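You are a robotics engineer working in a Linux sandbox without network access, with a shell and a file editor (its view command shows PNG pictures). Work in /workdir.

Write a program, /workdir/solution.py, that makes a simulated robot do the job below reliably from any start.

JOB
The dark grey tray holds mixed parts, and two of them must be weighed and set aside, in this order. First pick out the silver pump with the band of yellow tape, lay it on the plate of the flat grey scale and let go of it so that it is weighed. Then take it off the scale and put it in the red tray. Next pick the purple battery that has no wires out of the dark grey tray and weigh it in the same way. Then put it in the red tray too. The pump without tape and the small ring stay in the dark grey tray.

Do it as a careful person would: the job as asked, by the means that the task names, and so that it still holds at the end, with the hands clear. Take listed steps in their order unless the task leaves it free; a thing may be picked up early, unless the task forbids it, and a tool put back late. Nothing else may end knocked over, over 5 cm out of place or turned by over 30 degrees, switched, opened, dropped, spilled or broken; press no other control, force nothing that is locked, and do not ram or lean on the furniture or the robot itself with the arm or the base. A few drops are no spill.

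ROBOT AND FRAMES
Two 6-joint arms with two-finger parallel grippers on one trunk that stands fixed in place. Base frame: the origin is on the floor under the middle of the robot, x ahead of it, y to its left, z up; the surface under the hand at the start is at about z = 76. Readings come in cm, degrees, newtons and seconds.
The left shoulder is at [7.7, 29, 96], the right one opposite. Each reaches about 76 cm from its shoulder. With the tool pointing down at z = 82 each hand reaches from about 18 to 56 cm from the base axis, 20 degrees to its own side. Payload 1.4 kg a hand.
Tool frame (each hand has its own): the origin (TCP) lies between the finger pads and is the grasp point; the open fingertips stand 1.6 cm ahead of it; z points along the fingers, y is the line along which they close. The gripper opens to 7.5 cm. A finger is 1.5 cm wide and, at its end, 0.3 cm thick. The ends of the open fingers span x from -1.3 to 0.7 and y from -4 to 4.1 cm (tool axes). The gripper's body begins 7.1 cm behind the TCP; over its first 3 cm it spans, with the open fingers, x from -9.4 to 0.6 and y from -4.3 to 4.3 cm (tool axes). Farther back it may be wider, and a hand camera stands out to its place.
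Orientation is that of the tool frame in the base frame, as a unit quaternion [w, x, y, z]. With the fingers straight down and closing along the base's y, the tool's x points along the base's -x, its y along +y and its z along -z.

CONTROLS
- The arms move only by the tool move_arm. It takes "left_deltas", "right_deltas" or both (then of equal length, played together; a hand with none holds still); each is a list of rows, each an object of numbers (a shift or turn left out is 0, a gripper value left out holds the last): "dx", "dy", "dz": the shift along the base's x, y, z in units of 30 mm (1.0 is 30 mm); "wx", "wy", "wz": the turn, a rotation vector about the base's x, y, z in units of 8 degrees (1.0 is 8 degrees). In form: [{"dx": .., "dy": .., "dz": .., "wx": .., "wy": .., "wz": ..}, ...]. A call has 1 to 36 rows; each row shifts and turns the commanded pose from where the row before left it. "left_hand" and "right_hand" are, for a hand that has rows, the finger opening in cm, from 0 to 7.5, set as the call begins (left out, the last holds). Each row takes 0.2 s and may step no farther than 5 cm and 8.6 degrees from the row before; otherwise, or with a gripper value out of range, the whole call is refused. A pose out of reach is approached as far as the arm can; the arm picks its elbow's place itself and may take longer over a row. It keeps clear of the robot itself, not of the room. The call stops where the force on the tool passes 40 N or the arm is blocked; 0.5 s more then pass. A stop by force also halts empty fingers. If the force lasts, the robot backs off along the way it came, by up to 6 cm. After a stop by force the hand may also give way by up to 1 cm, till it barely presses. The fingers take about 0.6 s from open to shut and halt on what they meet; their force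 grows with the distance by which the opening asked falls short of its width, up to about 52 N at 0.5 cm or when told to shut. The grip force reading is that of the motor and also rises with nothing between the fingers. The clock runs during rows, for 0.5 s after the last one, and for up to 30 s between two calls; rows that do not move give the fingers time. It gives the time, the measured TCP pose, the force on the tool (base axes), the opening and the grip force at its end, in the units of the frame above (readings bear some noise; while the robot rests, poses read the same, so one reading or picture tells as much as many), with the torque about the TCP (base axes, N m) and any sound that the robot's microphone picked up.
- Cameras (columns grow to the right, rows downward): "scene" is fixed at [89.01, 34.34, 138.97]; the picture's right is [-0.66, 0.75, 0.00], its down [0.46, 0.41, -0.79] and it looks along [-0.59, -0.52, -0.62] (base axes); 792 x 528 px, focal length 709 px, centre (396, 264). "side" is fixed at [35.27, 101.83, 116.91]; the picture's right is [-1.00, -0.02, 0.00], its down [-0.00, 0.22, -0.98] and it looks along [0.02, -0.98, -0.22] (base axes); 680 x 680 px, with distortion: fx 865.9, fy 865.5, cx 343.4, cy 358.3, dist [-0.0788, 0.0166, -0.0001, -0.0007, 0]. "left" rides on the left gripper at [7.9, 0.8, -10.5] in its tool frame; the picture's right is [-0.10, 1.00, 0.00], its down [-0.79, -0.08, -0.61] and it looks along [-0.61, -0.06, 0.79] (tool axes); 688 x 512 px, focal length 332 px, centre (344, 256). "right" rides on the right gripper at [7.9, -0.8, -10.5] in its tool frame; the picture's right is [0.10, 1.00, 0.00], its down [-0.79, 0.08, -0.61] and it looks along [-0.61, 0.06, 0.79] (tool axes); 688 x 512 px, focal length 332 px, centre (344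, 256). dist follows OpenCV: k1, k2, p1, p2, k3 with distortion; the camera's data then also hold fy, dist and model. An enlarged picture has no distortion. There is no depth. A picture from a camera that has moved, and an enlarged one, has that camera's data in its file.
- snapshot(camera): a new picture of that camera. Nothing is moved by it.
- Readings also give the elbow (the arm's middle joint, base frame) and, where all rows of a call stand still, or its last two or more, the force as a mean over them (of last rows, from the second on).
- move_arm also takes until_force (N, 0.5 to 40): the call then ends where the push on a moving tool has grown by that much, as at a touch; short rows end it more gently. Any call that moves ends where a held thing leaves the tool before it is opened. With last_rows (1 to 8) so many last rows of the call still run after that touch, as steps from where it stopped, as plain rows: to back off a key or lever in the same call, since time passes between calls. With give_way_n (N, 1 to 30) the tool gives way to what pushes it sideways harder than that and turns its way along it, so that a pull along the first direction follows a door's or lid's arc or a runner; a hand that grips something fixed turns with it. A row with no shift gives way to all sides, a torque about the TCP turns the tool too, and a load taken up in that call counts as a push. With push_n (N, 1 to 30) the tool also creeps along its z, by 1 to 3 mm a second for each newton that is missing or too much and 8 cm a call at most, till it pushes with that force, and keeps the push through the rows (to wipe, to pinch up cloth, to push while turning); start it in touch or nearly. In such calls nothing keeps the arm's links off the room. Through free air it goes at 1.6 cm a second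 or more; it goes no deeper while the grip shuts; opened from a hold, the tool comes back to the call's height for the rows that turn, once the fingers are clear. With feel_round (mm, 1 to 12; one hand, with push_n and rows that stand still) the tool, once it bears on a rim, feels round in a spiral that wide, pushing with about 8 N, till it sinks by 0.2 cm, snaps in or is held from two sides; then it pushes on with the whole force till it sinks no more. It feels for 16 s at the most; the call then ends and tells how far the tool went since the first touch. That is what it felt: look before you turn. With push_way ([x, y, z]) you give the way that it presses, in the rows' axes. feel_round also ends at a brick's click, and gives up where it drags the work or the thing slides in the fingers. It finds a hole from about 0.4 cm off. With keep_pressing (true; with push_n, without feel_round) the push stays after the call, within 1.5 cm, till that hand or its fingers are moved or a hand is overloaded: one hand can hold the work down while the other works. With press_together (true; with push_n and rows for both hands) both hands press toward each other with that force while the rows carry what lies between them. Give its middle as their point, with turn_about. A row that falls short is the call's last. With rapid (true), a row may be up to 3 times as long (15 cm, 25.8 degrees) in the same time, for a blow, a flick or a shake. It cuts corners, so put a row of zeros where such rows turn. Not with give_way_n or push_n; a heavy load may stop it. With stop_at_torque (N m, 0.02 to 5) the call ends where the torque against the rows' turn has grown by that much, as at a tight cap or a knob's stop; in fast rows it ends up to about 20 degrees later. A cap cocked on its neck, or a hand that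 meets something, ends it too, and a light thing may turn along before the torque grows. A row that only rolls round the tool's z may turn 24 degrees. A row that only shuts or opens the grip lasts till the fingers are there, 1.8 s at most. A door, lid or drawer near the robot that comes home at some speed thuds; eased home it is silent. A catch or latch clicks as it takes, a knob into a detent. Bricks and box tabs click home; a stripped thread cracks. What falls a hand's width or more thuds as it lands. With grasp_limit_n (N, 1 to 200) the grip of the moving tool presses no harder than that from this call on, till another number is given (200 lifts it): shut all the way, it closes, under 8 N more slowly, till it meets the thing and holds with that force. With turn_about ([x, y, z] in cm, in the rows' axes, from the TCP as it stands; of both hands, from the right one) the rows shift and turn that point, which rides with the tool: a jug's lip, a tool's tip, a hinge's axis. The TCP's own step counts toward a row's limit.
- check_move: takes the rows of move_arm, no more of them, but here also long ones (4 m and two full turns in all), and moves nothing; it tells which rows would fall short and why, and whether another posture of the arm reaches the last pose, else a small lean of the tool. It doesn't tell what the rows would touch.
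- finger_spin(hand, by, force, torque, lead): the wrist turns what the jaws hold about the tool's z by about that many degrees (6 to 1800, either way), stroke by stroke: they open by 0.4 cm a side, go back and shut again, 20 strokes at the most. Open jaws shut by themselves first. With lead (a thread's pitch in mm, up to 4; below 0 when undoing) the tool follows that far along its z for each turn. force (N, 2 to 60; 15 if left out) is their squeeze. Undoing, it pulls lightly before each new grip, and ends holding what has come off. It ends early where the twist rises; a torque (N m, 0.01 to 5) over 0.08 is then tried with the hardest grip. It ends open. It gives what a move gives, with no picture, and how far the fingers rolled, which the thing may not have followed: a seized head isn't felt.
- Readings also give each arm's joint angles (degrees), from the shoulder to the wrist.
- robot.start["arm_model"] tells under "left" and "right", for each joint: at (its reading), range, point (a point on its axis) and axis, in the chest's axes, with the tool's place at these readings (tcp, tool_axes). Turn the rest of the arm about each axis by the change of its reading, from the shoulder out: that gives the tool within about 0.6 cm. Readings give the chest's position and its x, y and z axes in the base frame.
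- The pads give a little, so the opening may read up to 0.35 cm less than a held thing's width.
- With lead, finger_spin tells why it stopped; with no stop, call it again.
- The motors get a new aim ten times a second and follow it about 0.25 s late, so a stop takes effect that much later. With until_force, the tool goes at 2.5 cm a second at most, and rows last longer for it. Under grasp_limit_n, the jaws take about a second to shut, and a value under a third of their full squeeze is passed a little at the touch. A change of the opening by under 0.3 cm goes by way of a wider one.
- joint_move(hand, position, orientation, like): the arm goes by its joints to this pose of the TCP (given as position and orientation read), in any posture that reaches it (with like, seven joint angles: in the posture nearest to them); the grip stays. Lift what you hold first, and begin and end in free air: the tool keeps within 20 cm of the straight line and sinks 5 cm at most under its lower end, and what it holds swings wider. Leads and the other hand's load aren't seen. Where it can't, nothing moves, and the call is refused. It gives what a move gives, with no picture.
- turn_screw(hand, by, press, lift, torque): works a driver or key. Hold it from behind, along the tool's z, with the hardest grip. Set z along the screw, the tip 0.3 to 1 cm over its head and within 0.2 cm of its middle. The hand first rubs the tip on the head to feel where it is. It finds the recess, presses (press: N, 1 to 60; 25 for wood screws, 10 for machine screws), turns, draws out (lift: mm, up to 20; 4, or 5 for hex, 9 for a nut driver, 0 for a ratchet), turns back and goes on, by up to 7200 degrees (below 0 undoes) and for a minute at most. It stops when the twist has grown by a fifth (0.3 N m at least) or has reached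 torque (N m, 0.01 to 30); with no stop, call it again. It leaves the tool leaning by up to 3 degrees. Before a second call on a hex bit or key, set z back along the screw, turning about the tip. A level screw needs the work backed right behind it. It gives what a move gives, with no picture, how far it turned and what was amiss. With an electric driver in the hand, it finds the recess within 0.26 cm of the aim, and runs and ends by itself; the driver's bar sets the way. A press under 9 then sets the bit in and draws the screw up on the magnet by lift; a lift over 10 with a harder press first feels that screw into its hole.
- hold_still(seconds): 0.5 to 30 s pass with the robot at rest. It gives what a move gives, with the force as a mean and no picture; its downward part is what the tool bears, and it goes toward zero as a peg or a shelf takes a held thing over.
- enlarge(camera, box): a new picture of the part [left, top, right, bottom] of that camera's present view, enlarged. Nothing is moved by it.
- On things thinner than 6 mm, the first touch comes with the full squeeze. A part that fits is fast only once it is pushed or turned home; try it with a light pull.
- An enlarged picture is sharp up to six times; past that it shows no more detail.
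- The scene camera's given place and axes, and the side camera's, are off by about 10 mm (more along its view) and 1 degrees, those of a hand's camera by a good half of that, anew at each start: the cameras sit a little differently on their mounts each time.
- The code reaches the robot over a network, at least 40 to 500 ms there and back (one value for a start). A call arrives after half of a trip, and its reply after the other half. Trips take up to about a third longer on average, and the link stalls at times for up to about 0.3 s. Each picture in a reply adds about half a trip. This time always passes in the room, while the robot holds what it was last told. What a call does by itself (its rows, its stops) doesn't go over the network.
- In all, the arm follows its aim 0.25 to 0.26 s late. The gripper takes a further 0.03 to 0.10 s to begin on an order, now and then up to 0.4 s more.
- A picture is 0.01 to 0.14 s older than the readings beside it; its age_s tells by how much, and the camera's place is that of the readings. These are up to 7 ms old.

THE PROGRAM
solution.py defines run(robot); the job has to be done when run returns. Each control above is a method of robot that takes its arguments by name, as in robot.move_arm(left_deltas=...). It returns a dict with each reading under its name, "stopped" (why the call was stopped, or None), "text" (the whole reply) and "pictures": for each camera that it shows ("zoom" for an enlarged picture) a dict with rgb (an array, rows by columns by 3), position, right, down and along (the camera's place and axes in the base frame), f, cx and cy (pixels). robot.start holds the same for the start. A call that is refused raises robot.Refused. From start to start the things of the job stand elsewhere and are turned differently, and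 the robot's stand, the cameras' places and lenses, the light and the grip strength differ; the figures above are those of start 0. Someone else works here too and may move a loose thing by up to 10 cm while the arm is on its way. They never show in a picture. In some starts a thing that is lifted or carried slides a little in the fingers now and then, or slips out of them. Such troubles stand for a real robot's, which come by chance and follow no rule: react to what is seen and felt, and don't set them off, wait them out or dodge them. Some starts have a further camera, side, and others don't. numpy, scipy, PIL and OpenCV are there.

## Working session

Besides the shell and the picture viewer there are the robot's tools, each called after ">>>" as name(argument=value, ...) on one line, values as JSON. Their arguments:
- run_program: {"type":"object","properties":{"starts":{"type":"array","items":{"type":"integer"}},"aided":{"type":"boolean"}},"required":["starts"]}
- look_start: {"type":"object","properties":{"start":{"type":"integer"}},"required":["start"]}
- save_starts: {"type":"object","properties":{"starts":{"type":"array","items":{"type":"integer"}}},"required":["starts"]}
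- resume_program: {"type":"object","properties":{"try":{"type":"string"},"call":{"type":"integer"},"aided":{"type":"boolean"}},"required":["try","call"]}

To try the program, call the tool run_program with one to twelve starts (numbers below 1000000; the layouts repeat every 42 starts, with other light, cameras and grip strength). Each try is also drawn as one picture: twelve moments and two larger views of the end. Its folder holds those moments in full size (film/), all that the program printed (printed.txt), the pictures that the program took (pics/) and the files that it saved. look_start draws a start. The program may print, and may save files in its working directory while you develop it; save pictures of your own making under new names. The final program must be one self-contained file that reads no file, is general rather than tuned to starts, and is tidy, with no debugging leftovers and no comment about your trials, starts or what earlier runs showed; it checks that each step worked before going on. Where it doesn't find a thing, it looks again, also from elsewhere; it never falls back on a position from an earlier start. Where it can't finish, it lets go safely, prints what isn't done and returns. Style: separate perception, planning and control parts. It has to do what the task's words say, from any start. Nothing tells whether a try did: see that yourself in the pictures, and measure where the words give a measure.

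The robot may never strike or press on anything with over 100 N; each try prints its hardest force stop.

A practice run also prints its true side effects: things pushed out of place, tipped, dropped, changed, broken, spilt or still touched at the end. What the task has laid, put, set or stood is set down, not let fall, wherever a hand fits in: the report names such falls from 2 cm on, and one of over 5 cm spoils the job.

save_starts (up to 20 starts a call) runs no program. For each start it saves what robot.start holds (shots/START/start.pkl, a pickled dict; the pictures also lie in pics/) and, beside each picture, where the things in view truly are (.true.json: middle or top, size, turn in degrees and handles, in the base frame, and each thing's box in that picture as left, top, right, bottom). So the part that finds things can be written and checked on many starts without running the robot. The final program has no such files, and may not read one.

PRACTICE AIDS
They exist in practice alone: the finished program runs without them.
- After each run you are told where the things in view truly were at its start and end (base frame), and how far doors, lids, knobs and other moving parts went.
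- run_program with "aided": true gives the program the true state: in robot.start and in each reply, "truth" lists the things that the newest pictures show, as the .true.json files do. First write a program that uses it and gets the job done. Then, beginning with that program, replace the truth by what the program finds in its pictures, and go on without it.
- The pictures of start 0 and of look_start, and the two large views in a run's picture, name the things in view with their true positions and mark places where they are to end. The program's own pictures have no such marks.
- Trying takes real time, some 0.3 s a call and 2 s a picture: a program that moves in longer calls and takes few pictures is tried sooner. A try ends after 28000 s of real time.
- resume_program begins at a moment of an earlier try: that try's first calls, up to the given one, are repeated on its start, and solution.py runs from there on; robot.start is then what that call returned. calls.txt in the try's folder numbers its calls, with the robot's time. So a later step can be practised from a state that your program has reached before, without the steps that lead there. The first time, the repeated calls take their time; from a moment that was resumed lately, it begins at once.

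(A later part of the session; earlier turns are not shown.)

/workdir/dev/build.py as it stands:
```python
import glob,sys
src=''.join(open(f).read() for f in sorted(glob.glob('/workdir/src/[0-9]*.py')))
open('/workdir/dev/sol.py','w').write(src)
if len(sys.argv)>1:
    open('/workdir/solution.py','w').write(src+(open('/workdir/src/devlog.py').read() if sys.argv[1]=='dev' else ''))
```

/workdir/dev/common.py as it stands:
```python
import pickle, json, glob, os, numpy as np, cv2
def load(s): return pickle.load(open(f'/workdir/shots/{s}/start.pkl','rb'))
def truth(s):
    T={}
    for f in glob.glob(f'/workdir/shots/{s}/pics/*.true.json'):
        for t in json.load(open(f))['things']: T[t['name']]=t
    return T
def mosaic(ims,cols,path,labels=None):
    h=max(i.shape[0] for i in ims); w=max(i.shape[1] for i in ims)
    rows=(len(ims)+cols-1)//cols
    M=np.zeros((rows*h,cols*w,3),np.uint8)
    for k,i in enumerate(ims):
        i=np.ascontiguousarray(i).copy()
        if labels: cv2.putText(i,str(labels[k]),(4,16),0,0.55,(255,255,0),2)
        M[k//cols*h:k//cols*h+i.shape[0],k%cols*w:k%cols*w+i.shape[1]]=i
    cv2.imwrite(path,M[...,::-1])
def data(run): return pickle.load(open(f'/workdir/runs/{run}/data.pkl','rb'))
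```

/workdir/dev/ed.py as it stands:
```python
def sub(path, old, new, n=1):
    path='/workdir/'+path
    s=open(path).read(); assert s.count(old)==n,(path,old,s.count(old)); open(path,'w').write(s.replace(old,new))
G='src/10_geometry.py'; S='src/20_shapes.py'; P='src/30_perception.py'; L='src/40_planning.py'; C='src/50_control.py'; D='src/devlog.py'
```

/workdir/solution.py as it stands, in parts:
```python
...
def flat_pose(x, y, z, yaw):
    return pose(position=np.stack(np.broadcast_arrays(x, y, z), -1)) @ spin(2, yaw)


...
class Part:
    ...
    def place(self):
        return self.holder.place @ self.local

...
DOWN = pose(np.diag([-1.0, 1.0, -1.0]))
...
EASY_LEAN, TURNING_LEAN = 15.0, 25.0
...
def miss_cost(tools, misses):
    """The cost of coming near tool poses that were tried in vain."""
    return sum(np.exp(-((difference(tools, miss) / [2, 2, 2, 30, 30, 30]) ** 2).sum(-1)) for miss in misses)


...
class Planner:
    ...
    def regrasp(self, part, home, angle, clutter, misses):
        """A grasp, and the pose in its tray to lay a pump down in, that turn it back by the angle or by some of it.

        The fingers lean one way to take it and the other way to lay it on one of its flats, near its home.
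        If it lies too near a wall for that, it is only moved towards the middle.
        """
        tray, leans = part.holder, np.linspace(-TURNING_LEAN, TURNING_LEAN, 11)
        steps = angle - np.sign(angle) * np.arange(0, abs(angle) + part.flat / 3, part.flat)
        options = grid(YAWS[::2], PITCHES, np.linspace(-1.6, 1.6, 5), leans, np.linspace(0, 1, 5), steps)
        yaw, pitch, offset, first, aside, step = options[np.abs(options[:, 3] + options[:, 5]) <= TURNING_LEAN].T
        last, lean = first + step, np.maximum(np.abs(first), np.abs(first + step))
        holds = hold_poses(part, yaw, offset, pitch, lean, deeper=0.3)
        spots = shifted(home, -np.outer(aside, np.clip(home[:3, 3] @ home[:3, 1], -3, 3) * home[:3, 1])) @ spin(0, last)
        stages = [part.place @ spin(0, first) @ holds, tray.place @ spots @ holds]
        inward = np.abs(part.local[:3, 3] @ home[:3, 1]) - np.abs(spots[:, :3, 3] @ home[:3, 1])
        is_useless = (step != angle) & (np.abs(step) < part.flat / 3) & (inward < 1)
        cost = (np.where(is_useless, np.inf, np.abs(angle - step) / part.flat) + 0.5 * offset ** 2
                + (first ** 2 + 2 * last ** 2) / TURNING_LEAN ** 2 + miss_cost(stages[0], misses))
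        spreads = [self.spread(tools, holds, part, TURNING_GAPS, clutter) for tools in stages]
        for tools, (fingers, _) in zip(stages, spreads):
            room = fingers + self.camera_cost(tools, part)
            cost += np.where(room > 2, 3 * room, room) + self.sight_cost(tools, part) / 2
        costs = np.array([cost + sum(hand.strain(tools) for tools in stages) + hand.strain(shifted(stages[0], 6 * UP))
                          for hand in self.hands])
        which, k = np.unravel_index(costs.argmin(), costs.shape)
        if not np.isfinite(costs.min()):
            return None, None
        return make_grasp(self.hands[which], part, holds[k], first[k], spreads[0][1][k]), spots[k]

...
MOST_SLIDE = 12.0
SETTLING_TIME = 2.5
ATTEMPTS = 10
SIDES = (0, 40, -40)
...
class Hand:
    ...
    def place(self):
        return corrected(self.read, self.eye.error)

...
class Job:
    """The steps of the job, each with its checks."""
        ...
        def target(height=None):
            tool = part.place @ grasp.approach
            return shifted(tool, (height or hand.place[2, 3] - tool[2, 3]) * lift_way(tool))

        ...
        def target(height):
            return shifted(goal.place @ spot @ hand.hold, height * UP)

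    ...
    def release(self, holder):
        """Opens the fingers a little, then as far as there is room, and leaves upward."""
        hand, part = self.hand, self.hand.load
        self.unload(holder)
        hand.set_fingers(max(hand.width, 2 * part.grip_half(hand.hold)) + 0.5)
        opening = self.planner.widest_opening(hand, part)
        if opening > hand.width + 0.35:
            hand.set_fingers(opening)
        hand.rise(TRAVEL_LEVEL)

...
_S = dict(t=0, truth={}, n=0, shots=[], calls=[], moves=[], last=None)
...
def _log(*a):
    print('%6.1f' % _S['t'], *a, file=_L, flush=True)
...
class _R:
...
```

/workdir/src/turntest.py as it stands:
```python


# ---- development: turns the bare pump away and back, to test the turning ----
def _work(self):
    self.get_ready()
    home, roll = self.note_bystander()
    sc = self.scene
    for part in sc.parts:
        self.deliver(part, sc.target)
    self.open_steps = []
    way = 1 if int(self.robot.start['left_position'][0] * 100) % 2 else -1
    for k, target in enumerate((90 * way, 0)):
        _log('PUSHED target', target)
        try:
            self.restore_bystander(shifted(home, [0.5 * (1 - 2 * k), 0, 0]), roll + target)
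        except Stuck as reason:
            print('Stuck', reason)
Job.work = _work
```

```bash
cd /workdir/dev; python3 build.py final; cat > /tmp/tw.py <<'E'
import glob,re,sys
for f in sorted(glob.glob('/workdir/runs/0[34]*/log.txt')):
    L=open(f).read().split('\n')
    idx=[i for i,l in enumerate(L) if 'PLAN regrasp' in l]
    for i in idx:
        g=re.findall(r'\[(\S+) \S+ \S+ yaw(\S+) roll(\S+) pitch(\S+)\]',L[i])
        if not g: continue
        seq=[];lag=None;w=None
        for l in L[i+1:]:
            if ' ROLL ' in l: seq.append('=> '+l.split('ROLL')[1]); break
            m=re.search(r'lag \[([^\]]*)\] w(\S+)',l)
            if m: w=m.group(2)
            if 'WATCH' in l:
                m=re.search(r"\('bare p', \[(\S+), (\S+), (\S+)\], (\S+), (\d+)\)",l)
                if m: seq.append('w%s:%s'%(w,m.group(5)))
        print(f.split('/')[3][:3],f.split('/')[3][9:],L[i][:6],'o%s %s>%s p%s'%(g[0][0],g[0][2],g[1][2],g[0][3]),' '.join(seq))
E
python3 /tmp/tw.py | cut -c1-200
```

```text
030 129  599.2 o-0.51 21.0>-21.0 p20.0 w2.34:107 w2.34:106 w2.34:65 w2.90:76 w4.03:85 w4.03:85 w4.03:85 =>  84.0 TRUE 85
030 129  677.6 o-0.30 10.5>-10.5 p15.0 w2.35:88 w2.35:87 w2.35:67 w2.83:60 w4.68:60 w4.68:60 w4.68:60 =>  60.0 TRUE 60
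030 129  748.3 o-0.32 13.5>-13.5 p15.0 w2.37:60 w2.36:60 w2.36:33 w2.88:30 w4.05:30 w4.05:30 w4.05:30 =>  33.0 TRUE 30
030 129  812.7 o-0.33 15.0>-15.0 p15.0 w2.36:29 w2.36:28 w2.36:2 w2.88:0 w3.95:0 w3.95:0 w3.95:0 =>  3.0 TRUE 0
030 130  640.5 o-0.31 12.0>-12.0 p15.0 w2.39:120 w2.38:120 w2.38:96 w2.87:88 w4.17:88 w4.17:88 w4.17:88 =>  90.0 TRUE 88
030 130  718.5 o-0.32 13.5>-13.5 p15.0 w2.37:90 w2.37:89 w2.37:62 w2.87:60 w4.05:90 w4.05:90 w4.05:90 =>  90.0 TRUE 90
030 130  791.5 o-0.32 13.5>-13.5 p15.0 w2.40:90 w2.40:89 w2.39:62 w2.84:60 w4.09:81 w4.09:81 w4.09:81 =>  81.0 TRUE 81
030 130  862.8 o-0.53 24.0>-24.0 p20.0 w2.35:77 w2.34:77 w2.34:30 w2.93:30 w3.41:30 w3.41:30 w3.41:30 =>  30.0 TRUE 30
030 130  938.9 o-0.32 13.5>-13.5 p15.0 w2.38:30 w2.38:29 w2.37:2 w2.87:0 w4.09:0 w4.09:0 w4.09:0 =>  0.0 TRUE 0
030 136  601.6 o-0.45 15.0>-15.0 p20.0 w2.38:89 w2.38:89 w2.37:59 w2.83:60 w4.06:60 w4.06:60 w4.06:60 =>  60.0 TRUE 60
030 136  678.7 o-0.45 15.0>-15.0 p20.0 w2.36:60 w2.36:59 w2.36:30 w2.86:30 w3.93:30 w3.93:30 w3.93:30 =>  30.0 TRUE 30
030 136  753.3 o-0.45 15.0>-15.0 p20.0 w2.33:30 w2.33:29 w2.33:1 w2.83:0 w4.04:0 w4.04:0 w4.04:0 =>  3.0 TRUE 0
035 116  532.6 o-0.39 24.0>-24.0 p15.0 w2.36:108 w2.36:107 w2.36:60 w2.93:60 w3.73:60 w3.73:60 w3.73:60 =>  60.0 TRUE 60
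035 116  614.2 o-0.33 15.0>-15.0 p15.0 w2.36:60 w2.35:59 w2.35:30 w2.85:30 w4.17:30 w4.17:30 w4.17:30 =>  30.0 TRUE 30
035 116  679.1 o-0.33 15.0>-15.0 p15.0 w2.41:29 w2.41:29 w2.36:1 w2.88:0 w4.05:0 w4.05:0 w4.05:0 =>  3.0 TRUE 0
038 1413  615.8 o-1.46 -10.0>-22.0 p25.0 w2.33:0 w2.33:0 w2.33:0 w2.93:0 w3.96:0 w3.96:0 w3.96:0 =>  90.0 TRUE 0
038 1413  685.6 o-0.70 15.0>-15.0 p30.0 w2.39:0 w2.39:0 w2.38:0 w2.86:0 w4.35:0 w4.35:0 w4.35:0 =>  123.0 TRUE 0
038 1413  759.4 o-0.45 5.0>2.0 p25.0 w2.34:0 w2.34:0 w2.34:0 w2.90:0 w5.43:0 w5.43:0 w5.43:0 =>  120.0 TRUE 0
038 1413  829.6 o-0.57 15.0>-15.0 p25.0 w2.39:0 w2.39:0 w0.00:0 w0.00:0 =>  90.0 TRUE 0
038 1413  889.8 o-0.57 15.0>-15.0 p25.0 w2.38:0 w2.38:0 w2.38:0 w2.85:0 w4.68:0 w4.68:0 w4.68:0 =>  60.0 TRUE 0
038 1413  967.3 o-0.57 15.0>-15.0 p25.0 w2.36:0 w2.36:0 w2.35:0 w2.84:0 w4.66:0 w4.66:0 w4.66:0 =>  30.0 TRUE 0
038 1413 1043.3 o-0.57 15.0>-15.0 p25.0 w2.36:0 w2.35:0 w2.35:0 w2.85:0 w4.55:0 w4.55:0 w4.55:0 =>  0.0 TRUE 0
039 1413  616.3 o-0.61 15.0>-18.0 p25.0 w2.37:89 w2.37:88 w2.37:55 w2.86:70 w4.25:108 w4.25:108 w4.25:108 =>  108.0 TRUE 108
039 1413  692.8 o-0.30 10.0>-11.0 p15.0 w2.39:115 w2.39:115 w2.38:94 w2.87:90 w4.58:90 w4.58:90 w4.58:90 =>  90.0 TRUE 90
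039 1413  763.2 o-0.35 15.0>-18.0 p15.0 w2.40:89 w2.40:89 w2.39:56 w2.89:90 w4.25:90 w4.26:91 w4.26:91 =>  90.0 TRUE 91
039 1413  834.6 o-0.35 15.0>-18.0 p15.0 w2.40:89 w2.40:89 w2.37:57 w2.88:60 w4.32:113 w4.32:120 w4.32:120 =>  120.0 TRUE 120
039 1413  905.2 o-0.35 15.0>-18.0 p15.0 w2.37:120 w2.37:119 w2.38:87 w2.88:83 w4.34:84 w4.34:84 w4.34:84 =>  84.0 TRUE 84
039 1413  976.1 o-0.33 15.0>-12.0 p15.0 w2.32:83 w2.32:82 w2.32:55 w2.96:62 w4.36:61 w4.36:85 w4.36:85 =>  84.0 TRUE 85
039 1413 1041.5 o-0.33 15.0>-12.0 p15.0 w2.36:85 w2.36:84 w2.36:57 w2.96:57 w4.36:53 w4.36:90 w4.36:90 =>  90.0 TRUE 90
039 1413 1110.5 o-0.35 15.0>-18.0 p15.0 w2.33:89 w2.33:89 w2.36:57 w2.90:62 w4.28:114 w4.25:120 w4.25:120 =>  120.0 TRUE 120
039 1413 1182.7 o-0.35 15.0>-18.0 p15.0 w2.36:119 w2.36:118 w2.36:85 w2.85:90 w4.25:90 w4.25:90 w4.25:90 =>  90.0 TRUE 90
039 1413 1252.6 o-0.35 15.0>-18.0 p15.0 w2.37:90 w2.37:90 w2.36:57 w2.87:60 w4.27:60 w4.27:60 w4.27:60 =>  60.0 TRUE 60
039 1413 1319.6 o-0.35 15.0>-18.0 p15.0 w2.36:60 w2.35:59 w2.35:26 w2.86:30 w4.18:76 w4.18:139 w4.18:139 =>  138.0 TRUE 139
039 1413 1387.9 o-0.24 0.0>-21.0 p10.0 w2.32:147 w2.32:147 w2.32:126 w2.94:120 w4.04:120 w4.04:120 w4.04:120 =>  120.0 TRUE 120
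039 1413 1454.9 o-0.35 15.0>-18.0 p15.0 w2.33:120 w2.33:120 w2.32:87 w2.89:90 w4.30:90 w4.30:90 w4.30:90 =>  90.0 TRUE 90
039 1413 1526.4 o-0.35 15.0>-18.0 p15.0 w2.34:89 w2.34:88 w2.34:55 w2.86:60 w4.36:60 w4.36:60 w4.36:60 =>  60.0 TRUE 60
039 1413 1593.2 o-0.35 15.0>-18.0 p15.0 w2.37:60 w2.29:46 w2.29:13 w2.89:5 w4.29:0 w4.29:0 w4.29:0 =>  -3.0 TRUE 0
039 2000  373.8 o1.07 20.0>23.0 p20.0 w2.36:31 w2.36:32 w2.36:29 w2.94:30 w3.95:30 w3.96:30 w3.96:30 =>  -33.0 TRUE 30
039 2000  480.3 o-0.19 5.0>11.0 p10.0 w2.33:30 w2.33:30 w2.32:24 w2.92:20 w5.43:13 w5.43:60 w5.43:60 =>  60.0 TRUE 60
039 2000  571.6 o-0.45 15.0>-12.0 p20.0 w2.35:58 w2.35:58 w2.35:31 w2.86:30 w4.44:30 w4.44:30 w4.44:30 =>  33.0 TRUE 30
039 2000  672.8 o-0.45 15.0>-15.0 p20.0 w2.36:29 w2.36:28 w2.36:1 w2.88:0 w3.96:0 w3.96:0 w3.96:0 =>  0.0 TRUE 0
039 2000  828.2 o-0.50 -20.0>-20.0 p20.0 w2.34:1 w2.34:1 w2.34:1 w2.96:0 w3.94:0 w3.94:0 w3.94:0 =>  0.0 TRUE 0
041 1413  242.4 o-0.08 5.0>5.0 p5.0 w2.35:0 w2.35:1 w2.36:1 w2.95:0 w5.13:29 w5.14:30 w5.14:30 =>  30.0 TRUE 30
041 1413  313.4 o-0.11 -20.0>10.0 p5.0 w2.34:31 w2.34:30 w2.34:61 w2.95:60 w3.94:60 w3.94:60 w3.94:60 =>  60.0 TRUE 60
041 1413  392.9 o-0.08 5.0>5.0 p5.0 w2.32:60 w2.32:60 w2.32:60 w2.91:60 w5.06:60 w5.06:60 w5.06:60 =>  60.0 TRUE 60
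041 1413  460.7 o-0.07 0.0>0.0 p5.0 w2.33:61 w2.33:60 w2.33:60 w2.92:60 w5.42:60 w5.42:60 w5.42:60 =>  60.0 TRUE 60
041 1413  537.1 o-0.11 -20.0>10.0 p5.0 w2.37:61 w2.37:61 w2.37:91 w2.96:90 w3.92:90 w3.92:90 w3.92:90 =>  90.0 TRUE 90
041 1413  623.9 o-0.36 20.0>-10.0 p15.0 w2.37:89 w2.37:89 w2.36:60 w2.86:60 w3.95:60 w3.95:60 w3.95:60 =>  60.0 TRUE 60
041 1413  696.4 o-0.36 20.0>-10.0 p15.0 w2.37:60 w2.35:59 w2.34:30 w2.87:30 w3.96:30 w3.96:30 w3.96:30 =>  30.0 TRUE 30
041 1413  766.7 o-0.36 20.0>-10.0 p15.0 w2.37:29 w2.37:29 w2.34:1 w2.93:0 w3.86:0 w3.86:0 w3.86:0 =>  3.0 TRUE 0
041 2000  328.8 o-0.50 20.0>-13.0 p20.0 w2.32:1 w2.32:2 w2.32:35 w2.92:39 w4.33:39 w4.33:39 w4.33:39 =>  -42.0 TRUE 39
041 2000  430.3 o-0.40 10.0>-8.0 p20.0 w2.35:39 w2.35:39 w2.35:57 w2.85:30 w3.76:30 w3.76:30 w3.76:30 =>  -33.0 TRUE 30
041 2000  535.6 o-0.63 20.0>-7.0 p25.0 w2.34:33 w2.34:33 w2.34:60 w2.94:60 w4.05:60 w4.05:60 w4.05:60 =>  -60.0 TRUE 60
041 2000  644.3 o-0.63 20.0>-10.0 p25.0 w2.36:61 w2.36:62 w2.36:91 w2.96:90 w4.35:90 w4.35:90 w4.35:90 =>  -90.0 TRUE 90
041 2000  765.0 o-0.33 -15.0>15.0 p15.0 w2.36:89 w2.36:89 w2.36:59 w2.92:60 w4.03:60 w4.03:60 w4.03:60 =>  -63.0 TRUE 60
041 2000  865.5 o-0.18 5.0>8.0 p10.0 w2.35:59 w2.35:60 w2.35:57 w2.92:51 w5.20:120 w5.20:120 w5.20:120 =>  -120.0 TRUE 120
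041 2000  968.2 o-0.17 5.0>5.0 p10.0 w2.33:120 w2.33:120 w2.33:119 w2.89:120 w5.01:120 w5.01:120 w5.01:120 =>  -120.0 TRUE 120
041 2000 1063.7 o-0.14 0.0>0.0 p10.0 w2.34:120 w2.34:120 w2.31:120 w2.90:120 w5.42:120 w5.42:120 w5.42:120 =>  -117.0 TRUE 120
041 2000 1157.4 o-0.24 -20.0>7.0 p10.0 w2.35:119 w2.33:119 w2.33:92 w2.95:87 w3.75:87 w3.75:87 w3.75:87 =>  -87.0 TRUE 87
041 2000 1256.1 o-0.17 5.0>2.0 p10.0 w2.34:87 w2.34:87 w2.34:90 w2.94:90 w4.92:90 w4.92:90 w4.92:90 =>  -90.0 TRUE 90
041 2000 1355.3 o-0.14 0.0>0.0 p10.0 w2.31:90 w2.31:90 w2.31:90 w2.89:90 w5.42:90 w5.42:90 w5.42:90 =>  -90.0 TRUE 90
041 2000 1460.6 o-0.24 -20.0>10.0 p10.0 w2.35:90 w2.35:90 w2.35:60 w2.93:60 w3.96:60 w3.96:60 w3.96:60 =>  -60.0 TRUE 60
041 2000 1570.9 o-0.29 10.0>10.0 p15.0 w2.34:59 w2.34:60 w2.34:59 w2.91:61 w5.47:61 w5.47:61 w5.47:61 =>  -66.0 TRUE 61
041 2000 1670.4 o-0.17 -5.0>1.0 p10.0 w2.34:62 w2.34:62 w2.34:56 w2.95:60 w5.44:60 w5.44:60 w5.44:60 =>  -60.0 TRUE 60
041 2000 1769.9 o-0.24 -20.0>10.0 p10.0 w2.36:59 w2.36:59 w2.36:29 w2.94:30 w4.27:30 w4.27:30 w4.27:30 =>  -33.0 TRUE 30
041 2000 1876.3 o-0.18 5.0>8.0 p10.0 w2.33:29 w2.33:30 w2.33:26 w2.95:30 w5.31:30 w5.31:30 w5.31:30 =>  -33.0 TRUE 30
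041 2000 1981.2 o-0.16 0.0>3.0 p10.0 w2.30:30 w2.30:30 w2.30:27 w2.95:34 w5.45:27 w5.45:30 w5.45:30 =>  30.0 TRUE 30
041 2000 2073.0 o-0.22 0.0>0.0 p15.0 w2.30:30 w2.30:30 w2.30:30 w2.93:30 w5.40:30 w5.40:30 w5.40:30 =>  30.0 TRUE 30
041 2000 2163.4 o-0.63 20.0>-10.0 p25.0 w2.33:28 w2.33:27 w2.33:2 w2.94:0 w4.51:0 w4.51:0 w4.51:0 =>  0.0 TRUE 0
041 2023  315.1 o0.80 25.0>7.0 p-0.0 w2.31:108 w2.31:107 w2.31:90 w2.95:90 w5.43:90 w5.43:90 w5.43:90 =>  90.0 TRUE 90
041 2023  387.4 o1.60 25.0>-5.0 p-0.0 w2.32:90 w2.32:89 w2.32:60 w2.95:53 w5.44:120 w5.44:120 w5.44:120 =>  120.0 TRUE 120
041 2023  464.0 o0.80 10.0>10.0 p-0.0 w2.39:120 w2.39:118 w2.39:119 w2.86:120 w5.18:120 w5.18:120 w5.18:120 =>  120.0 TRUE 120
041 2023  535.9 o1.60 25.0>-5.0 p-0.0 w2.31:120 w2.31:118 w2.31:89 w2.94:90 w5.44:90 w5.44:90 w5.44:90 =>  90.0 TRUE 90
041 2023  607.9 o1.60 25.0>-5.0 p-0.0 w2.35:88 w2.35:87 w2.35:57 w2.95:62 w5.42:120 w5.42:120 w5.42:120 =>  117.0 TRUE 120
041 2023  681.6 o0.80 5.0>8.0 p-0.0 w2.35:120 w2.35:118 w0.01:120 w0.01:120 =>  120.0 TRUE 120
041 2023  752.3 o0.80 5.0>5.0 p-0.0 w2.35:120 w2.35:119 w2.36:120 w2.96:120 w5.45:120 w5.45:120 w5.45:120 =>  120.0 TRUE 120
041 2023  820.9 o1.60 25.0>-5.0 p-0.0 w2.34:119 w2.34:117 w2.31:88 w2.90:88 w5.46:88 w5.46:88 w5.46:88 =>  87.0 TRUE 88
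041 2023  889.9 o0.80 25.0>-2.0 p-0.0 w2.32:86 w2.32:85 w2.32:59 w2.91:54 w5.41:116 w5.41:116 w5.41:116 =>  117.0 TRUE 116
041 2023  962.3 o0.80 10.0>13.0 p-0.0 w2.40:115 w2.40:114 w2.40:118 w2.91:120 w4.76:120 w4.77:120 w4.77:120 =>  120.0 TRUE 120
041 2023 1037.3 o1.60 25.0>-5.0 p-0.0 w2.33:119 w2.33:118 w2.32:88 w2.91:84 w5.42:84 w5.42:84 w5.42:84 =>  84.0 TRUE 84
041 2023 1120.5 o0.80 25.0>1.0 p-0.0 w2.29:84 w2.29:83 w2.33:60 w2.93:60 w5.43:60 w5.43:60 w5.43:60 =>  60.0 TRUE 60
041 2023 1191.4 o1.60 25.0>-5.0 p-0.0 w2.33:59 w2.33:58 w2.33:28 w2.94:30 w5.42:30 w5.42:30 w5.42:30 =>  30.0 TRUE 30
041 2023 1265.7 o1.60 25.0>-5.0 p-0.0 w2.34:30 w2.34:29 w2.34:3 w2.96:12 w5.43:46 w5.43:125 w5.43:125 =>  123.0 TRUE 125
041 2023 1340.4 o1.60 0.0>-3.0 p-0.0 w2.32:121 w2.32:120 w2.32:117 w2.85:90 w5.35:90 w5.35:90 w5.35:90 =>  90.0 TRUE 90
041 2023 1409.7 o1.60 25.0>-5.0 p-0.0 w2.35:90 w2.35:89 w2.34:59 w2.92:60 w5.43:60 w5.43:60 w5.43:60
```

```bash
cd /workdir/dev; cat > /tmp/e.py <<'E'
from ed import *
sub(L,'''        cost = (np.where(is_useless, np.inf, np.abs(angle - step) / part.flat) + 0.5 * offset ** 2
                + (first ** 2 + 2 * last ** 2) / TURNING_LEAN ** 2 + miss_cost(stages[0], misses))
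''','''        still_to_do = 2.5 * np.abs(angle - step) / part.flat + 2 * (step != angle) * (1 - aside)
        cost = (np.where(is_useless, np.inf, still_to_do) + 0.5 * offset ** 2
                + (first ** 2 + 2 * last ** 2) / TURNING_LEAN ** 2 + miss_cost(stages[0], misses))
''')
sub(C,'''        """Opens the fingers a little, then as far as there is room, and leaves upward."""
''','''        """Opens the fingers a little, lets the part stop rocking between them, opens them wider and leaves upward."""
''')
sub(C,'''+ 0.5)
        opening = self.planner''','''+ 0.5)
        self.robot.hold_still(seconds=ROCKING_TIME)
        opening = self.planner''')
sub(C,"SETTLING_TIME = 2.5\n","ROCKING_TIME, SETTLING_TIME = 8.0, 2.5\n")
E
PYTHONPATH=.:$PYTHONPATH python3 /tmp/e.py
cat >> ../src/turntest.py <<'E'
_ga = _R.__getattr__
def _ga2(s, n):
    if n != 'hold_still': return _ga(s, n)
    def f(seconds):
        if seconds != ROCKING_TIME: return _ga(s, n)(seconds=seconds)
        out = []
        for dt in (0, 1, 1, 1, 1, 2, 2):
            if dt: _ga(s, n)(seconds=dt)
            _ga(s, 'snapshot')(camera='left'); out.append(_S['truth'].get('bare pump', {}).get('tilt'))
        _log('ROCK', out)
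    return f
_R.__getattr__ = _ga2
E
python3 build.py dev; cat ../src/turntest.py >> ../solution.py; awk 'length>120 {print FILENAME": "FNR}' ../src/[0-9]*.py
cat > /tmp/pl.py <<'E'
from common import *; from sol import *
import glob
np.set_printoptions(precision=2,suppress=True,linewidth=220)
p=sorted(glob.glob('/workdir/shots/*/start.pkl'))[0]
class R: start=pickle.load(open(p,'rb'))
job=Job(R); sc=job.scene
for name,(x,y,yaw),(tx,ty) in (('1413',(50,12,0),(41,-30)),('2000',(50,7,0),(37,-33)),('2023',(26.9,36.8,45),(41.6,2.2))):
    sc.source.place=flat_pose(x,y,76,yaw); sc.scale.place=sc.source.place@flat_pose(8,-17,0,0); sc.target.place=flat_pose(tx,ty,76,0)
    pump=sc.bystander; pump.holder=sc.source; home=flat_pose(-2.03,2.56,1.5,0)
    for yy in (4.1,2.56,1.3,0.2,-1,-4.1):
      for ang in (-108,-90,-30,30,90):
        pump.local=flat_pose(-2,yy,1.5,0)
        g,spot=job.planner.regrasp(pump,home,ang,np.zeros((0,2)),[])
        if g is None: print(name,yy,ang,None); continue
        e=lambda T:Rotation.from_matrix(T[:3,:3]@DOWN[:3,:3]).as_euler('ZXY',degrees=True)
        print(name,yy,ang,g.hand.name[0],'%.0f>%.0f p%.0f y%.1f'%(e(g.approach)[1],e(spot@g.hold)[1],-e(g.approach)[2],spot[1,3]),end=' | ')
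      print()
E
PYTHONPATH=.:$PYTHONPATH python3 /tmp/pl.py
```

```text
1413 4.1 -108 l 25>-23 p15 y0.0 | 1413 4.1 -90 l 25>-5 p15 y0.0 | 1413 4.1 -30 l 25>-5 p15 y1.3 | 1413 4.1 30 l 10>10 p10 y0.0 | 1413 4.1 90 l 10>10 p10 y0.0 | 
1413 2.56 -108 l 25>-23 p15 y0.0 | 1413 2.56 -90 l 20>-10 p15 y0.0 | 1413 2.56 -30 l 20>-10 p15 y1.3 | 1413 2.56 30 l 5>5 p10 y0.0 | 1413 2.56 90 l 5>5 p10 y0.0 | 
1413 1.3 -108 l 25>-23 p20 y0.0 | 1413 1.3 -90 l 20>-10 p20 y0.0 | 1413 1.3 -30 l 20>-10 p20 y1.3 | 1413 1.3 30 l -15>15 p10 y2.6 | 1413 1.3 90 l -15>15 p10 y0.0 | 
1413 0.2 -108 l 10>-8 p15 y0.0 | 1413 0.2 -90 l 20>-10 p20 y0.0 | 1413 0.2 -30 l 20>-10 p20 y1.3 | 1413 0.2 30 l -20>10 p5 y2.6 | 1413 0.2 90 l -20>10 p10 y0.0 | 
1413 -1 -108 l 10>-8 p15 y0.0 | 1413 -1 -90 l 15>-15 p15 y0.0 | 1413 -1 -30 l 15>-15 p15 y0.6 | 1413 -1 30 l -20>10 p5 y2.6 | 1413 -1 90 l -20>10 p10 y0.0 | 
1413 -4.1 -108 l -5>-23 p10 y0.0 | 1413 -4.1 -90 l -10>-10 p10 y0.0 | 1413 -4.1 -30 l -10>-10 p10 y0.0 | 1413 -4.1 30 l -25>5 p5 y1.9 | 1413 -4.1 90 l -25>5 p5 y0.0 | 
2000 4.1 -108 l 25>-23 p20 y0.0 | 2000 4.1 -90 l 25>-5 p20 y0.0 | 2000 4.1 -30 l 25>-5 p20 y1.3 | 2000 4.1 30 l 10>10 p15 y0.0 | 2000 4.1 90 l 10>10 p15 y0.0 | 
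2000 2.56 -108 l 25>-23 p20 y0.0 | 2000 2.56 -90 l 20>-10 p20 y0.0 | 2000 2.56 -30 l 20>-10 p20 y1.3 | 2000 2.56 30 l 5>5 p10 y0.0 | 2000 2.56 90 l 5>5 p10 y0.0 | 
2000 1.3 -108 l 10>-8 p15 y0.0 | 2000 1.3 -90 l 20>-10 p25 y0.0 | 2000 1.3 -30 l 20>-10 p25 y0.6 | 2000 1.3 30 l -15>15 p10 y2.6 | 2000 1.3 90 l -15>15 p15 y0.0 | 
2000 0.2 -108 l 10>-8 p20 y0.0 | 2000 0.2 -90 l 20>-10 p25 y0.0 | 2000 0.2 -30 l 20>-10 p25 y0.6 | 2000 0.2 30 l -20>10 p10 y2.6 | 2000 0.2 90 l -20>10 p15 y0.0 | 
2000 -1 -108 l 10>-8 p20 y0.0 | 2000 -1 -90 l 15>-15 p20 y0.0 | 2000 -1 -30 l 15>-15 p20 y0.6 | 2000 -1 30 l -20>10 p10 y2.6 | 2000 -1 90 l -20>10 p15 y0.0 | 
2000 -4.1 -108 l -5>-23 p10 y0.0 | 2000 -4.1 -90 l -10>-10 p15 y0.0 | 2000 -4.1 -30 l -10>-10 p15 y0.0 | 2000 -4.1 30 l -25>5 p10 y1.9 | 2000 -4.1 90 l -25>5 p10 y0.0 | 
2023 4.1 -108 l 25>7 p-0 y0.0 | 2023 4.1 -90 l 25>-5 p-0 y0.0 | 2023 4.1 -30 l 25>-5 p-0 y0.0 | 2023 4.1 30 l 25>25 p-0 y0.0 | 2023 4.1 90 l 25>25 p-0 y0.0 | 
2023 2.56 -108 l 25>7 p-0 y0.0 | 2023 2.56 -90 l 25>-5 p-0 y0.0 | 2023 2.56 -30 l 25>-5 p-0 y0.0 | 2023 2.56 30 l 15>15 p-0 y0.0 | 2023 2.56 90 l 15>15 p-0 y0.0 | 
2023 1.3 -108 l 25>7 p-0 y0.0 | 2023 1.3 -90 l 25>-5 p-0 y0.0 | 2023 1.3 -30 l 25>-5 p-0 y0.0 | 2023 1.3 30 l 10>10 p-0 y0.0 | 2023 1.3 90 l 10>10 p-0 y0.0 | 
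2023 0.2 -108 l 25>7 p-0 y0.0 | 2023 0.2 -90 l 25>-5 p-0 y0.0 | 2023 0.2 -30 l 25>-5 p-0 y0.0 | 2023 0.2 30 l -5>25 p-0 y1.9 | 2023 0.2 90 l -5>25 p-0 y0.0 | 
2023 -1 -108 l 20>2 p-0 y0.0 | 2023 -1 -90 l 10>10 p-0 y0.0 | 2023 -1 -30 l 10>10 p-0 y0.0 | 2023 -1 30 l 10>10 p-0 y0.0 | 2023 -1 90 l 10>10 p-0 y0.0 | 
2023 -4.1 -108 l 10>-8 p-0 y0.0 | 2023 -4.1 -90 l -10>-10 p-0 y0.0 | 2023 -4.1 -30 l -10>-10 p-0 y0.0 | 2023 -4.1 30 l -10>20 p-0 y0.0 | 2023 -4.1 90 l -10>20 p-0 y0.0 | 
```

>>> run_program(starts=[2023,2000], aided=true)

```text
start 2023: the program ran to its end; ended at 795 s after 671 calls; force stops 0; side effects: pump was pushed out of place; picture: runs/042_start2023/film.png
truly, at the start (base frame, cm): yellow-taped pump middle [28.6, 35.0, 77.5], turned 41.0 degrees; bench scale pan top [45.8, 31.7, 77.8], turned -45.0 degrees; reject tray middle [41.6, 2.2, 78.0], turned -178.0 degrees; bare battery cell middle [30.8, 40.5, 77.0], turned -44.0 degrees; bare pump middle [24.6, 38.2, 77.5], turned 45.0 degrees; pump tray middle [26.9, 36.8, 78.0], turned -45.0 degrees; spare bottle collar middle [27.9, 43.6, 77.1], turned -45.0 degrees; charger power switch middle [26.6, 54.9, 80.5], turned to 0.0 degrees (shut 0.0, open 90.0); bench scale middle [44.5, 30.4, 76.9], turned -45.0 degrees; bench scale tare button middle [42.4, 20.4, 77.9], slid to -0.0 (shut 0.0, open 0.2); charger contact slide middle [25.0, 65.5, 81.4], slid to 1.6 (shut 0.0, open 1.6); black cell lead middle [48.5, 49.4, 76.3]; red cell lead middle [46.9, 52.9, 76.4]; laid-out set's battery cell middle [51.9, 46.9, 76.7], turned 135.0 degrees; black motor lead middle [47.4, 55.7, 76.9]; laid-out set's switch panel middle [44.9, 59.0, 76.4], turned 45.0 degrees
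truly, at the end (base frame, cm): yellow-taped pump middle [41.2, 3.3, 77.5], turned 62.0 degrees; bench scale pan top [45.8, 31.7, 77.8], turned -45.0 degrees; reject tray middle [41.6, 2.2, 78.0], turned -178.0 degrees; bare battery cell middle [44.0, 0.0, 77.0], turned -102.0 degrees; spare bottle collar middle [27.9, 43.6, 77.1], turned -45.0 degrees; pump tray middle [26.9, 36.8, 78.0], turned -45.0 degrees; bare pump middle [25.8, 35.9, 77.5], turned 44.0 degrees; charger power switch middle [26.6, 54.9, 80.5], turned to 0.0 degrees (shut 0.0, open 90.0); bench scale middle [44.5, 30.4, 76.9], turned -45.0 degrees; charger contact slide middle [25.0, 65.5, 81.4], slid to 1.6 (shut 0.0, open 1.6); red cell lead middle [46.9, 52.9, 76.4]; black cell lead middle [48.5, 49.4, 76.3]; bench scale tare button middle [42.4, 20.4, 77.9], slid to -0.0 (shut 0.0, open 0.2); black motor lead middle [47.4, 55.7, 76.9]; laid-out set's battery cell middle [51.9, 46.9, 76.7], turned 135.0 degrees; laid-out set's switch panel middle [44.9, 59.0, 76.4], turned 45.0 degrees
truly, parts that move: charger power switch turns from 0 (shut) to 90 (open) degrees: 0 at the start, 0 to 0 on the way, 0 at the end; bench scale tare button slides from 0 (shut) to 2 (open) mm: -0 at the start, -0 to -0 on the way, -0 at the end; charger contact slide slides from 0 (shut) to 16 (open) mm: 16 at the start, 16 to 16 on the way, 16 at the end
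Stuck the bare pump has rolled, and no hand can turn it back

start 2000: the program ran to its end; ended at 1038 s after 652 calls; force stops 0; side effects: none; picture: runs/042_start2000/film.png
truly, at the start (base frame, cm): yellow-taped pump middle [50.0, 4.5, 77.5], turned -4.0 degrees; bench scale pan top [59.8, -10.0, 77.8], turned -90.0 degrees; reject tray middle [37.3, -33.6, 78.0], turned -117.0 degrees; bare battery cell middle [55.4, 6.9, 77.0], turned -89.0 degrees; bench scale tare button middle [49.4, -15.5, 77.9], slid to -0.0 (shut 0.0, open 0.2); tester vent valve middle [62.6, 41.3, 80.9], turned to 0.0 degrees (shut 0.0, open 90.0); tester run button middle [62.6, 46.7, 80.2], slid to -0.0 (shut 0.0, open 0.3); bench scale middle [58.0, -10.0, 76.9], turned -90.0 degrees; pump tray middle [50.0, 7.0, 78.0], turned -90.0 degrees; bare pump middle [49.4, 9.6, 77.5], turned 0.0 degrees
truly, at the end (base frame, cm): yellow-taped pump middle [37.3, -36.4, 77.5], turned -28.0 degrees; bench scale pan top [59.8, -10.0, 77.8], turned -90.0 degrees; reject tray middle [37.3, -33.6, 78.0], turned -117.0 degrees; bare battery cell middle [40.6, -32.4, 77.0], turned 168.0 degrees; tester vent valve middle [62.6, 41.3, 80.9], turned to 0.0 degrees (shut 0.0, open 90.0); bench scale tare button middle [49.4, -15.5, 77.9], slid to -0.0 (shut 0.0, open 0.2); tester run button middle [62.6, 46.7, 80.2], slid to -0.0 (shut 0.0, open 0.3); bare pump middle [49.1, 9.4, 77.5], turned -2.0 degrees; charger power switch middle [62.6, 20.0, 80.5], turned to 0.0 degrees (shut 0.0, open 90.0)
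truly, parts that move: bench scale tare button slides from 0 (shut) to 2 (open) mm: -0 at the start, -0 to -0 on the way, -0 at the end; tester vent valve turns from 0 (shut) to 90 (open) degrees: 0 at the start, 0 to 0 on the way, 0 at the end; tester run button slides from 0 (shut) to 3 (open) mm: -0 at the start, -0 to -0 on the way, -0 at the end; charger power switch turns from 0 (shut) to 90 (open) degrees: 0 at the start, 0 to 0 on the way, 0 at the end; charger contact slide slides from 0 (shut) to 16 (open) mm: 16 at the start, 16 to 16 on the way, 16 at the end
```

```bash
cd /workdir/dev; python3 build.py final; R=$(ls ../runs | tail -1 | cut -c1-3); echo $R; python3 /tmp/tw.py | grep "^$R" | cut -c1-200; grep -E "ROCK|PUSHED|SETBACK" ../runs/${R}_*/log.txt | grep -v "fell short" | cut -c1-200
```

```text
042
042 2000  344.7 o-0.50 20.0>-13.0 p20.0 w2.33:1 w2.33:2 w2.33:34 w2.92:40 w4.65:40 w4.65:40 w4.65:40 =>  -42.0 TRUE 40
042 2000  456.7 o-0.40 10.0>-8.0 p20.0 w2.34:42 w2.34:43 w2.34:61 w2.92:60 w5.03:60 w5.03:60 w5.03:60 =>  -60.0 TRUE 60
042 2000  563.4 o-0.63 20.0>-10.0 p25.0 w2.32:61 w2.32:62 w2.32:91 w2.95:90 w4.37:90 w4.37:90 w4.37:90 =>  -90.0 TRUE 90
042 2000  696.3 o-0.63 -20.0>10.0 p25.0 w2.35:89 w2.35:88 w2.35:58 w2.97:58 w5.13:58 w5.13:58 w5.13:58 =>  -57.0 TRUE 58
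042 2000  808.0 o-0.24 -20.0>7.0 p10.0 w2.35:57 w2.35:57 w2.35:30 w2.93:30 w5.42:30 w5.42:30 w5.42:30 =>  -30.0 TRUE 30
042 2000  924.1 o-0.24 -20.0>10.0 p10.0 w2.34:30 w2.34:30 w2.34:1 w2.96:0 w3.87:0 w3.87:0 w3.87:0 =>  3.0 TRUE 0
042 2023  227.3 o0.80 15.0>18.0 p-0.0 w2.36:0 w2.36:3 w2.36:4 w2.87:0 w4.29:0 w4.29:0 w4.29:0 =>  0.0 TRUE 0
042 2023  303.7 o0.80 -5.0>25.0 p-0.0 w2.33:1 w2.33:2 w2.33:30 w2.95:30 w3.54:30 w3.54:30 w3.54:30 =>  30.0 TRUE 30
042 2023  382.4 o0.80 -5.0>25.0 p-0.0 w2.31:29 w2.31:28 w2.28:55 w2.90:60 w3.80:60 w3.80:60 w3.80:60 =>  60.0 TRUE 60
042 2023  462.3 o0.80 -5.0>25.0 p-0.0 w2.34:60 w2.34:60 w2.34:90 w2.93:90 w3.85:90 w3.85:90 w3.85:90 =>  90.0 TRUE 90
042 2023  553.0 o0.80 15.0>15.0 p-0.0 w2.35:89 w2.35:88 w2.35:89 w2.88:90 w4.58:90 w4.57:90 w4.57:90 =>  90.0 TRUE 90
042 2023  631.5 o1.60 25.0>-5.0 p-0.0 w2.35:89 w2.35:88 w2.35:59 w2.91:68 w5.41:124 w5.41:120 w5.41:120 =>  117.0 TRUE 120
042 2023  711.9 o0.80 10.0>13.0 p-0.0 w2.40:120 w2.39:118 w2.37:124 w2.88:125 w4.87:125 w4.87:125 w4.87:125 =>  123.0 TRUE 125
../runs/042_start2000/log.txt: 166.4 ROCK [0, 0, 0, 0, 0, 0, 0]
../runs/042_start2000/log.txt: 307.3 ROCK [0, 0, 0, 0, 0, 0, 0]
../runs/042_start2000/log.txt: 324.3 PUSHED target -90
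../runs/042_start2000/log.txt: 434.3 ROCK [40, 40, 40, 40, 40, 40, 40]
../runs/042_start2000/log.txt: 541.0 ROCK [60, 60, 60, 60, 60, 60, 60]
../runs/042_start2000/log.txt: 656.5 ROCK [90, 90, 90, 90, 90, 90, 90]
../runs/042_start2000/log.txt: 679.1 PUSHED target 0
../runs/042_start2000/log.txt: 785.6 ROCK [58, 58, 58, 58, 58, 58, 58]
../runs/042_start2000/log.txt: 901.6 ROCK [30, 30, 30, 30, 30, 30, 30]
../runs/042_start2000/log.txt:1009.1 ROCK [0, 0, 0, 0, 0, 0, 0]
../runs/042_start2023/log.txt: 107.9 ROCK [0, 0, 0, 0, 0, 0, 0]
../runs/042_start2023/log.txt: 199.8 ROCK [0, 0, 0, 0, 0, 0, 0]
../runs/042_start2023/log.txt: 214.6 PUSHED target 90
../runs/042_start2023/log.txt: 286.6 ROCK [0, 0, 0, 0, 0, 0, 0]
../runs/042_start2023/log.txt: 365.5 ROCK [30, 30, 30, 30, 30, 30, 30]
../runs/042_start2023/log.txt: 445.4 ROCK [60, 60, 60, 60, 60, 60, 60]
../runs/042_start2023/log.txt: 525.3 ROCK [90, 90, 90, 90, 90, 90, 90]
../runs/042_start2023/log.txt: 541.4 PUSHED target 0
../runs/042_start2023/log.txt: 615.7 ROCK [90, 90, 90, 90, 90, 90, 90]
../runs/042_start2023/log.txt: 695.1 ROCK [68, 60, 53, 54, 72, 67, 66]
../runs/042_start2023/log.txt: 775.2 ROCK [125, 125, 125, 125, 125, 125, 125]
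```

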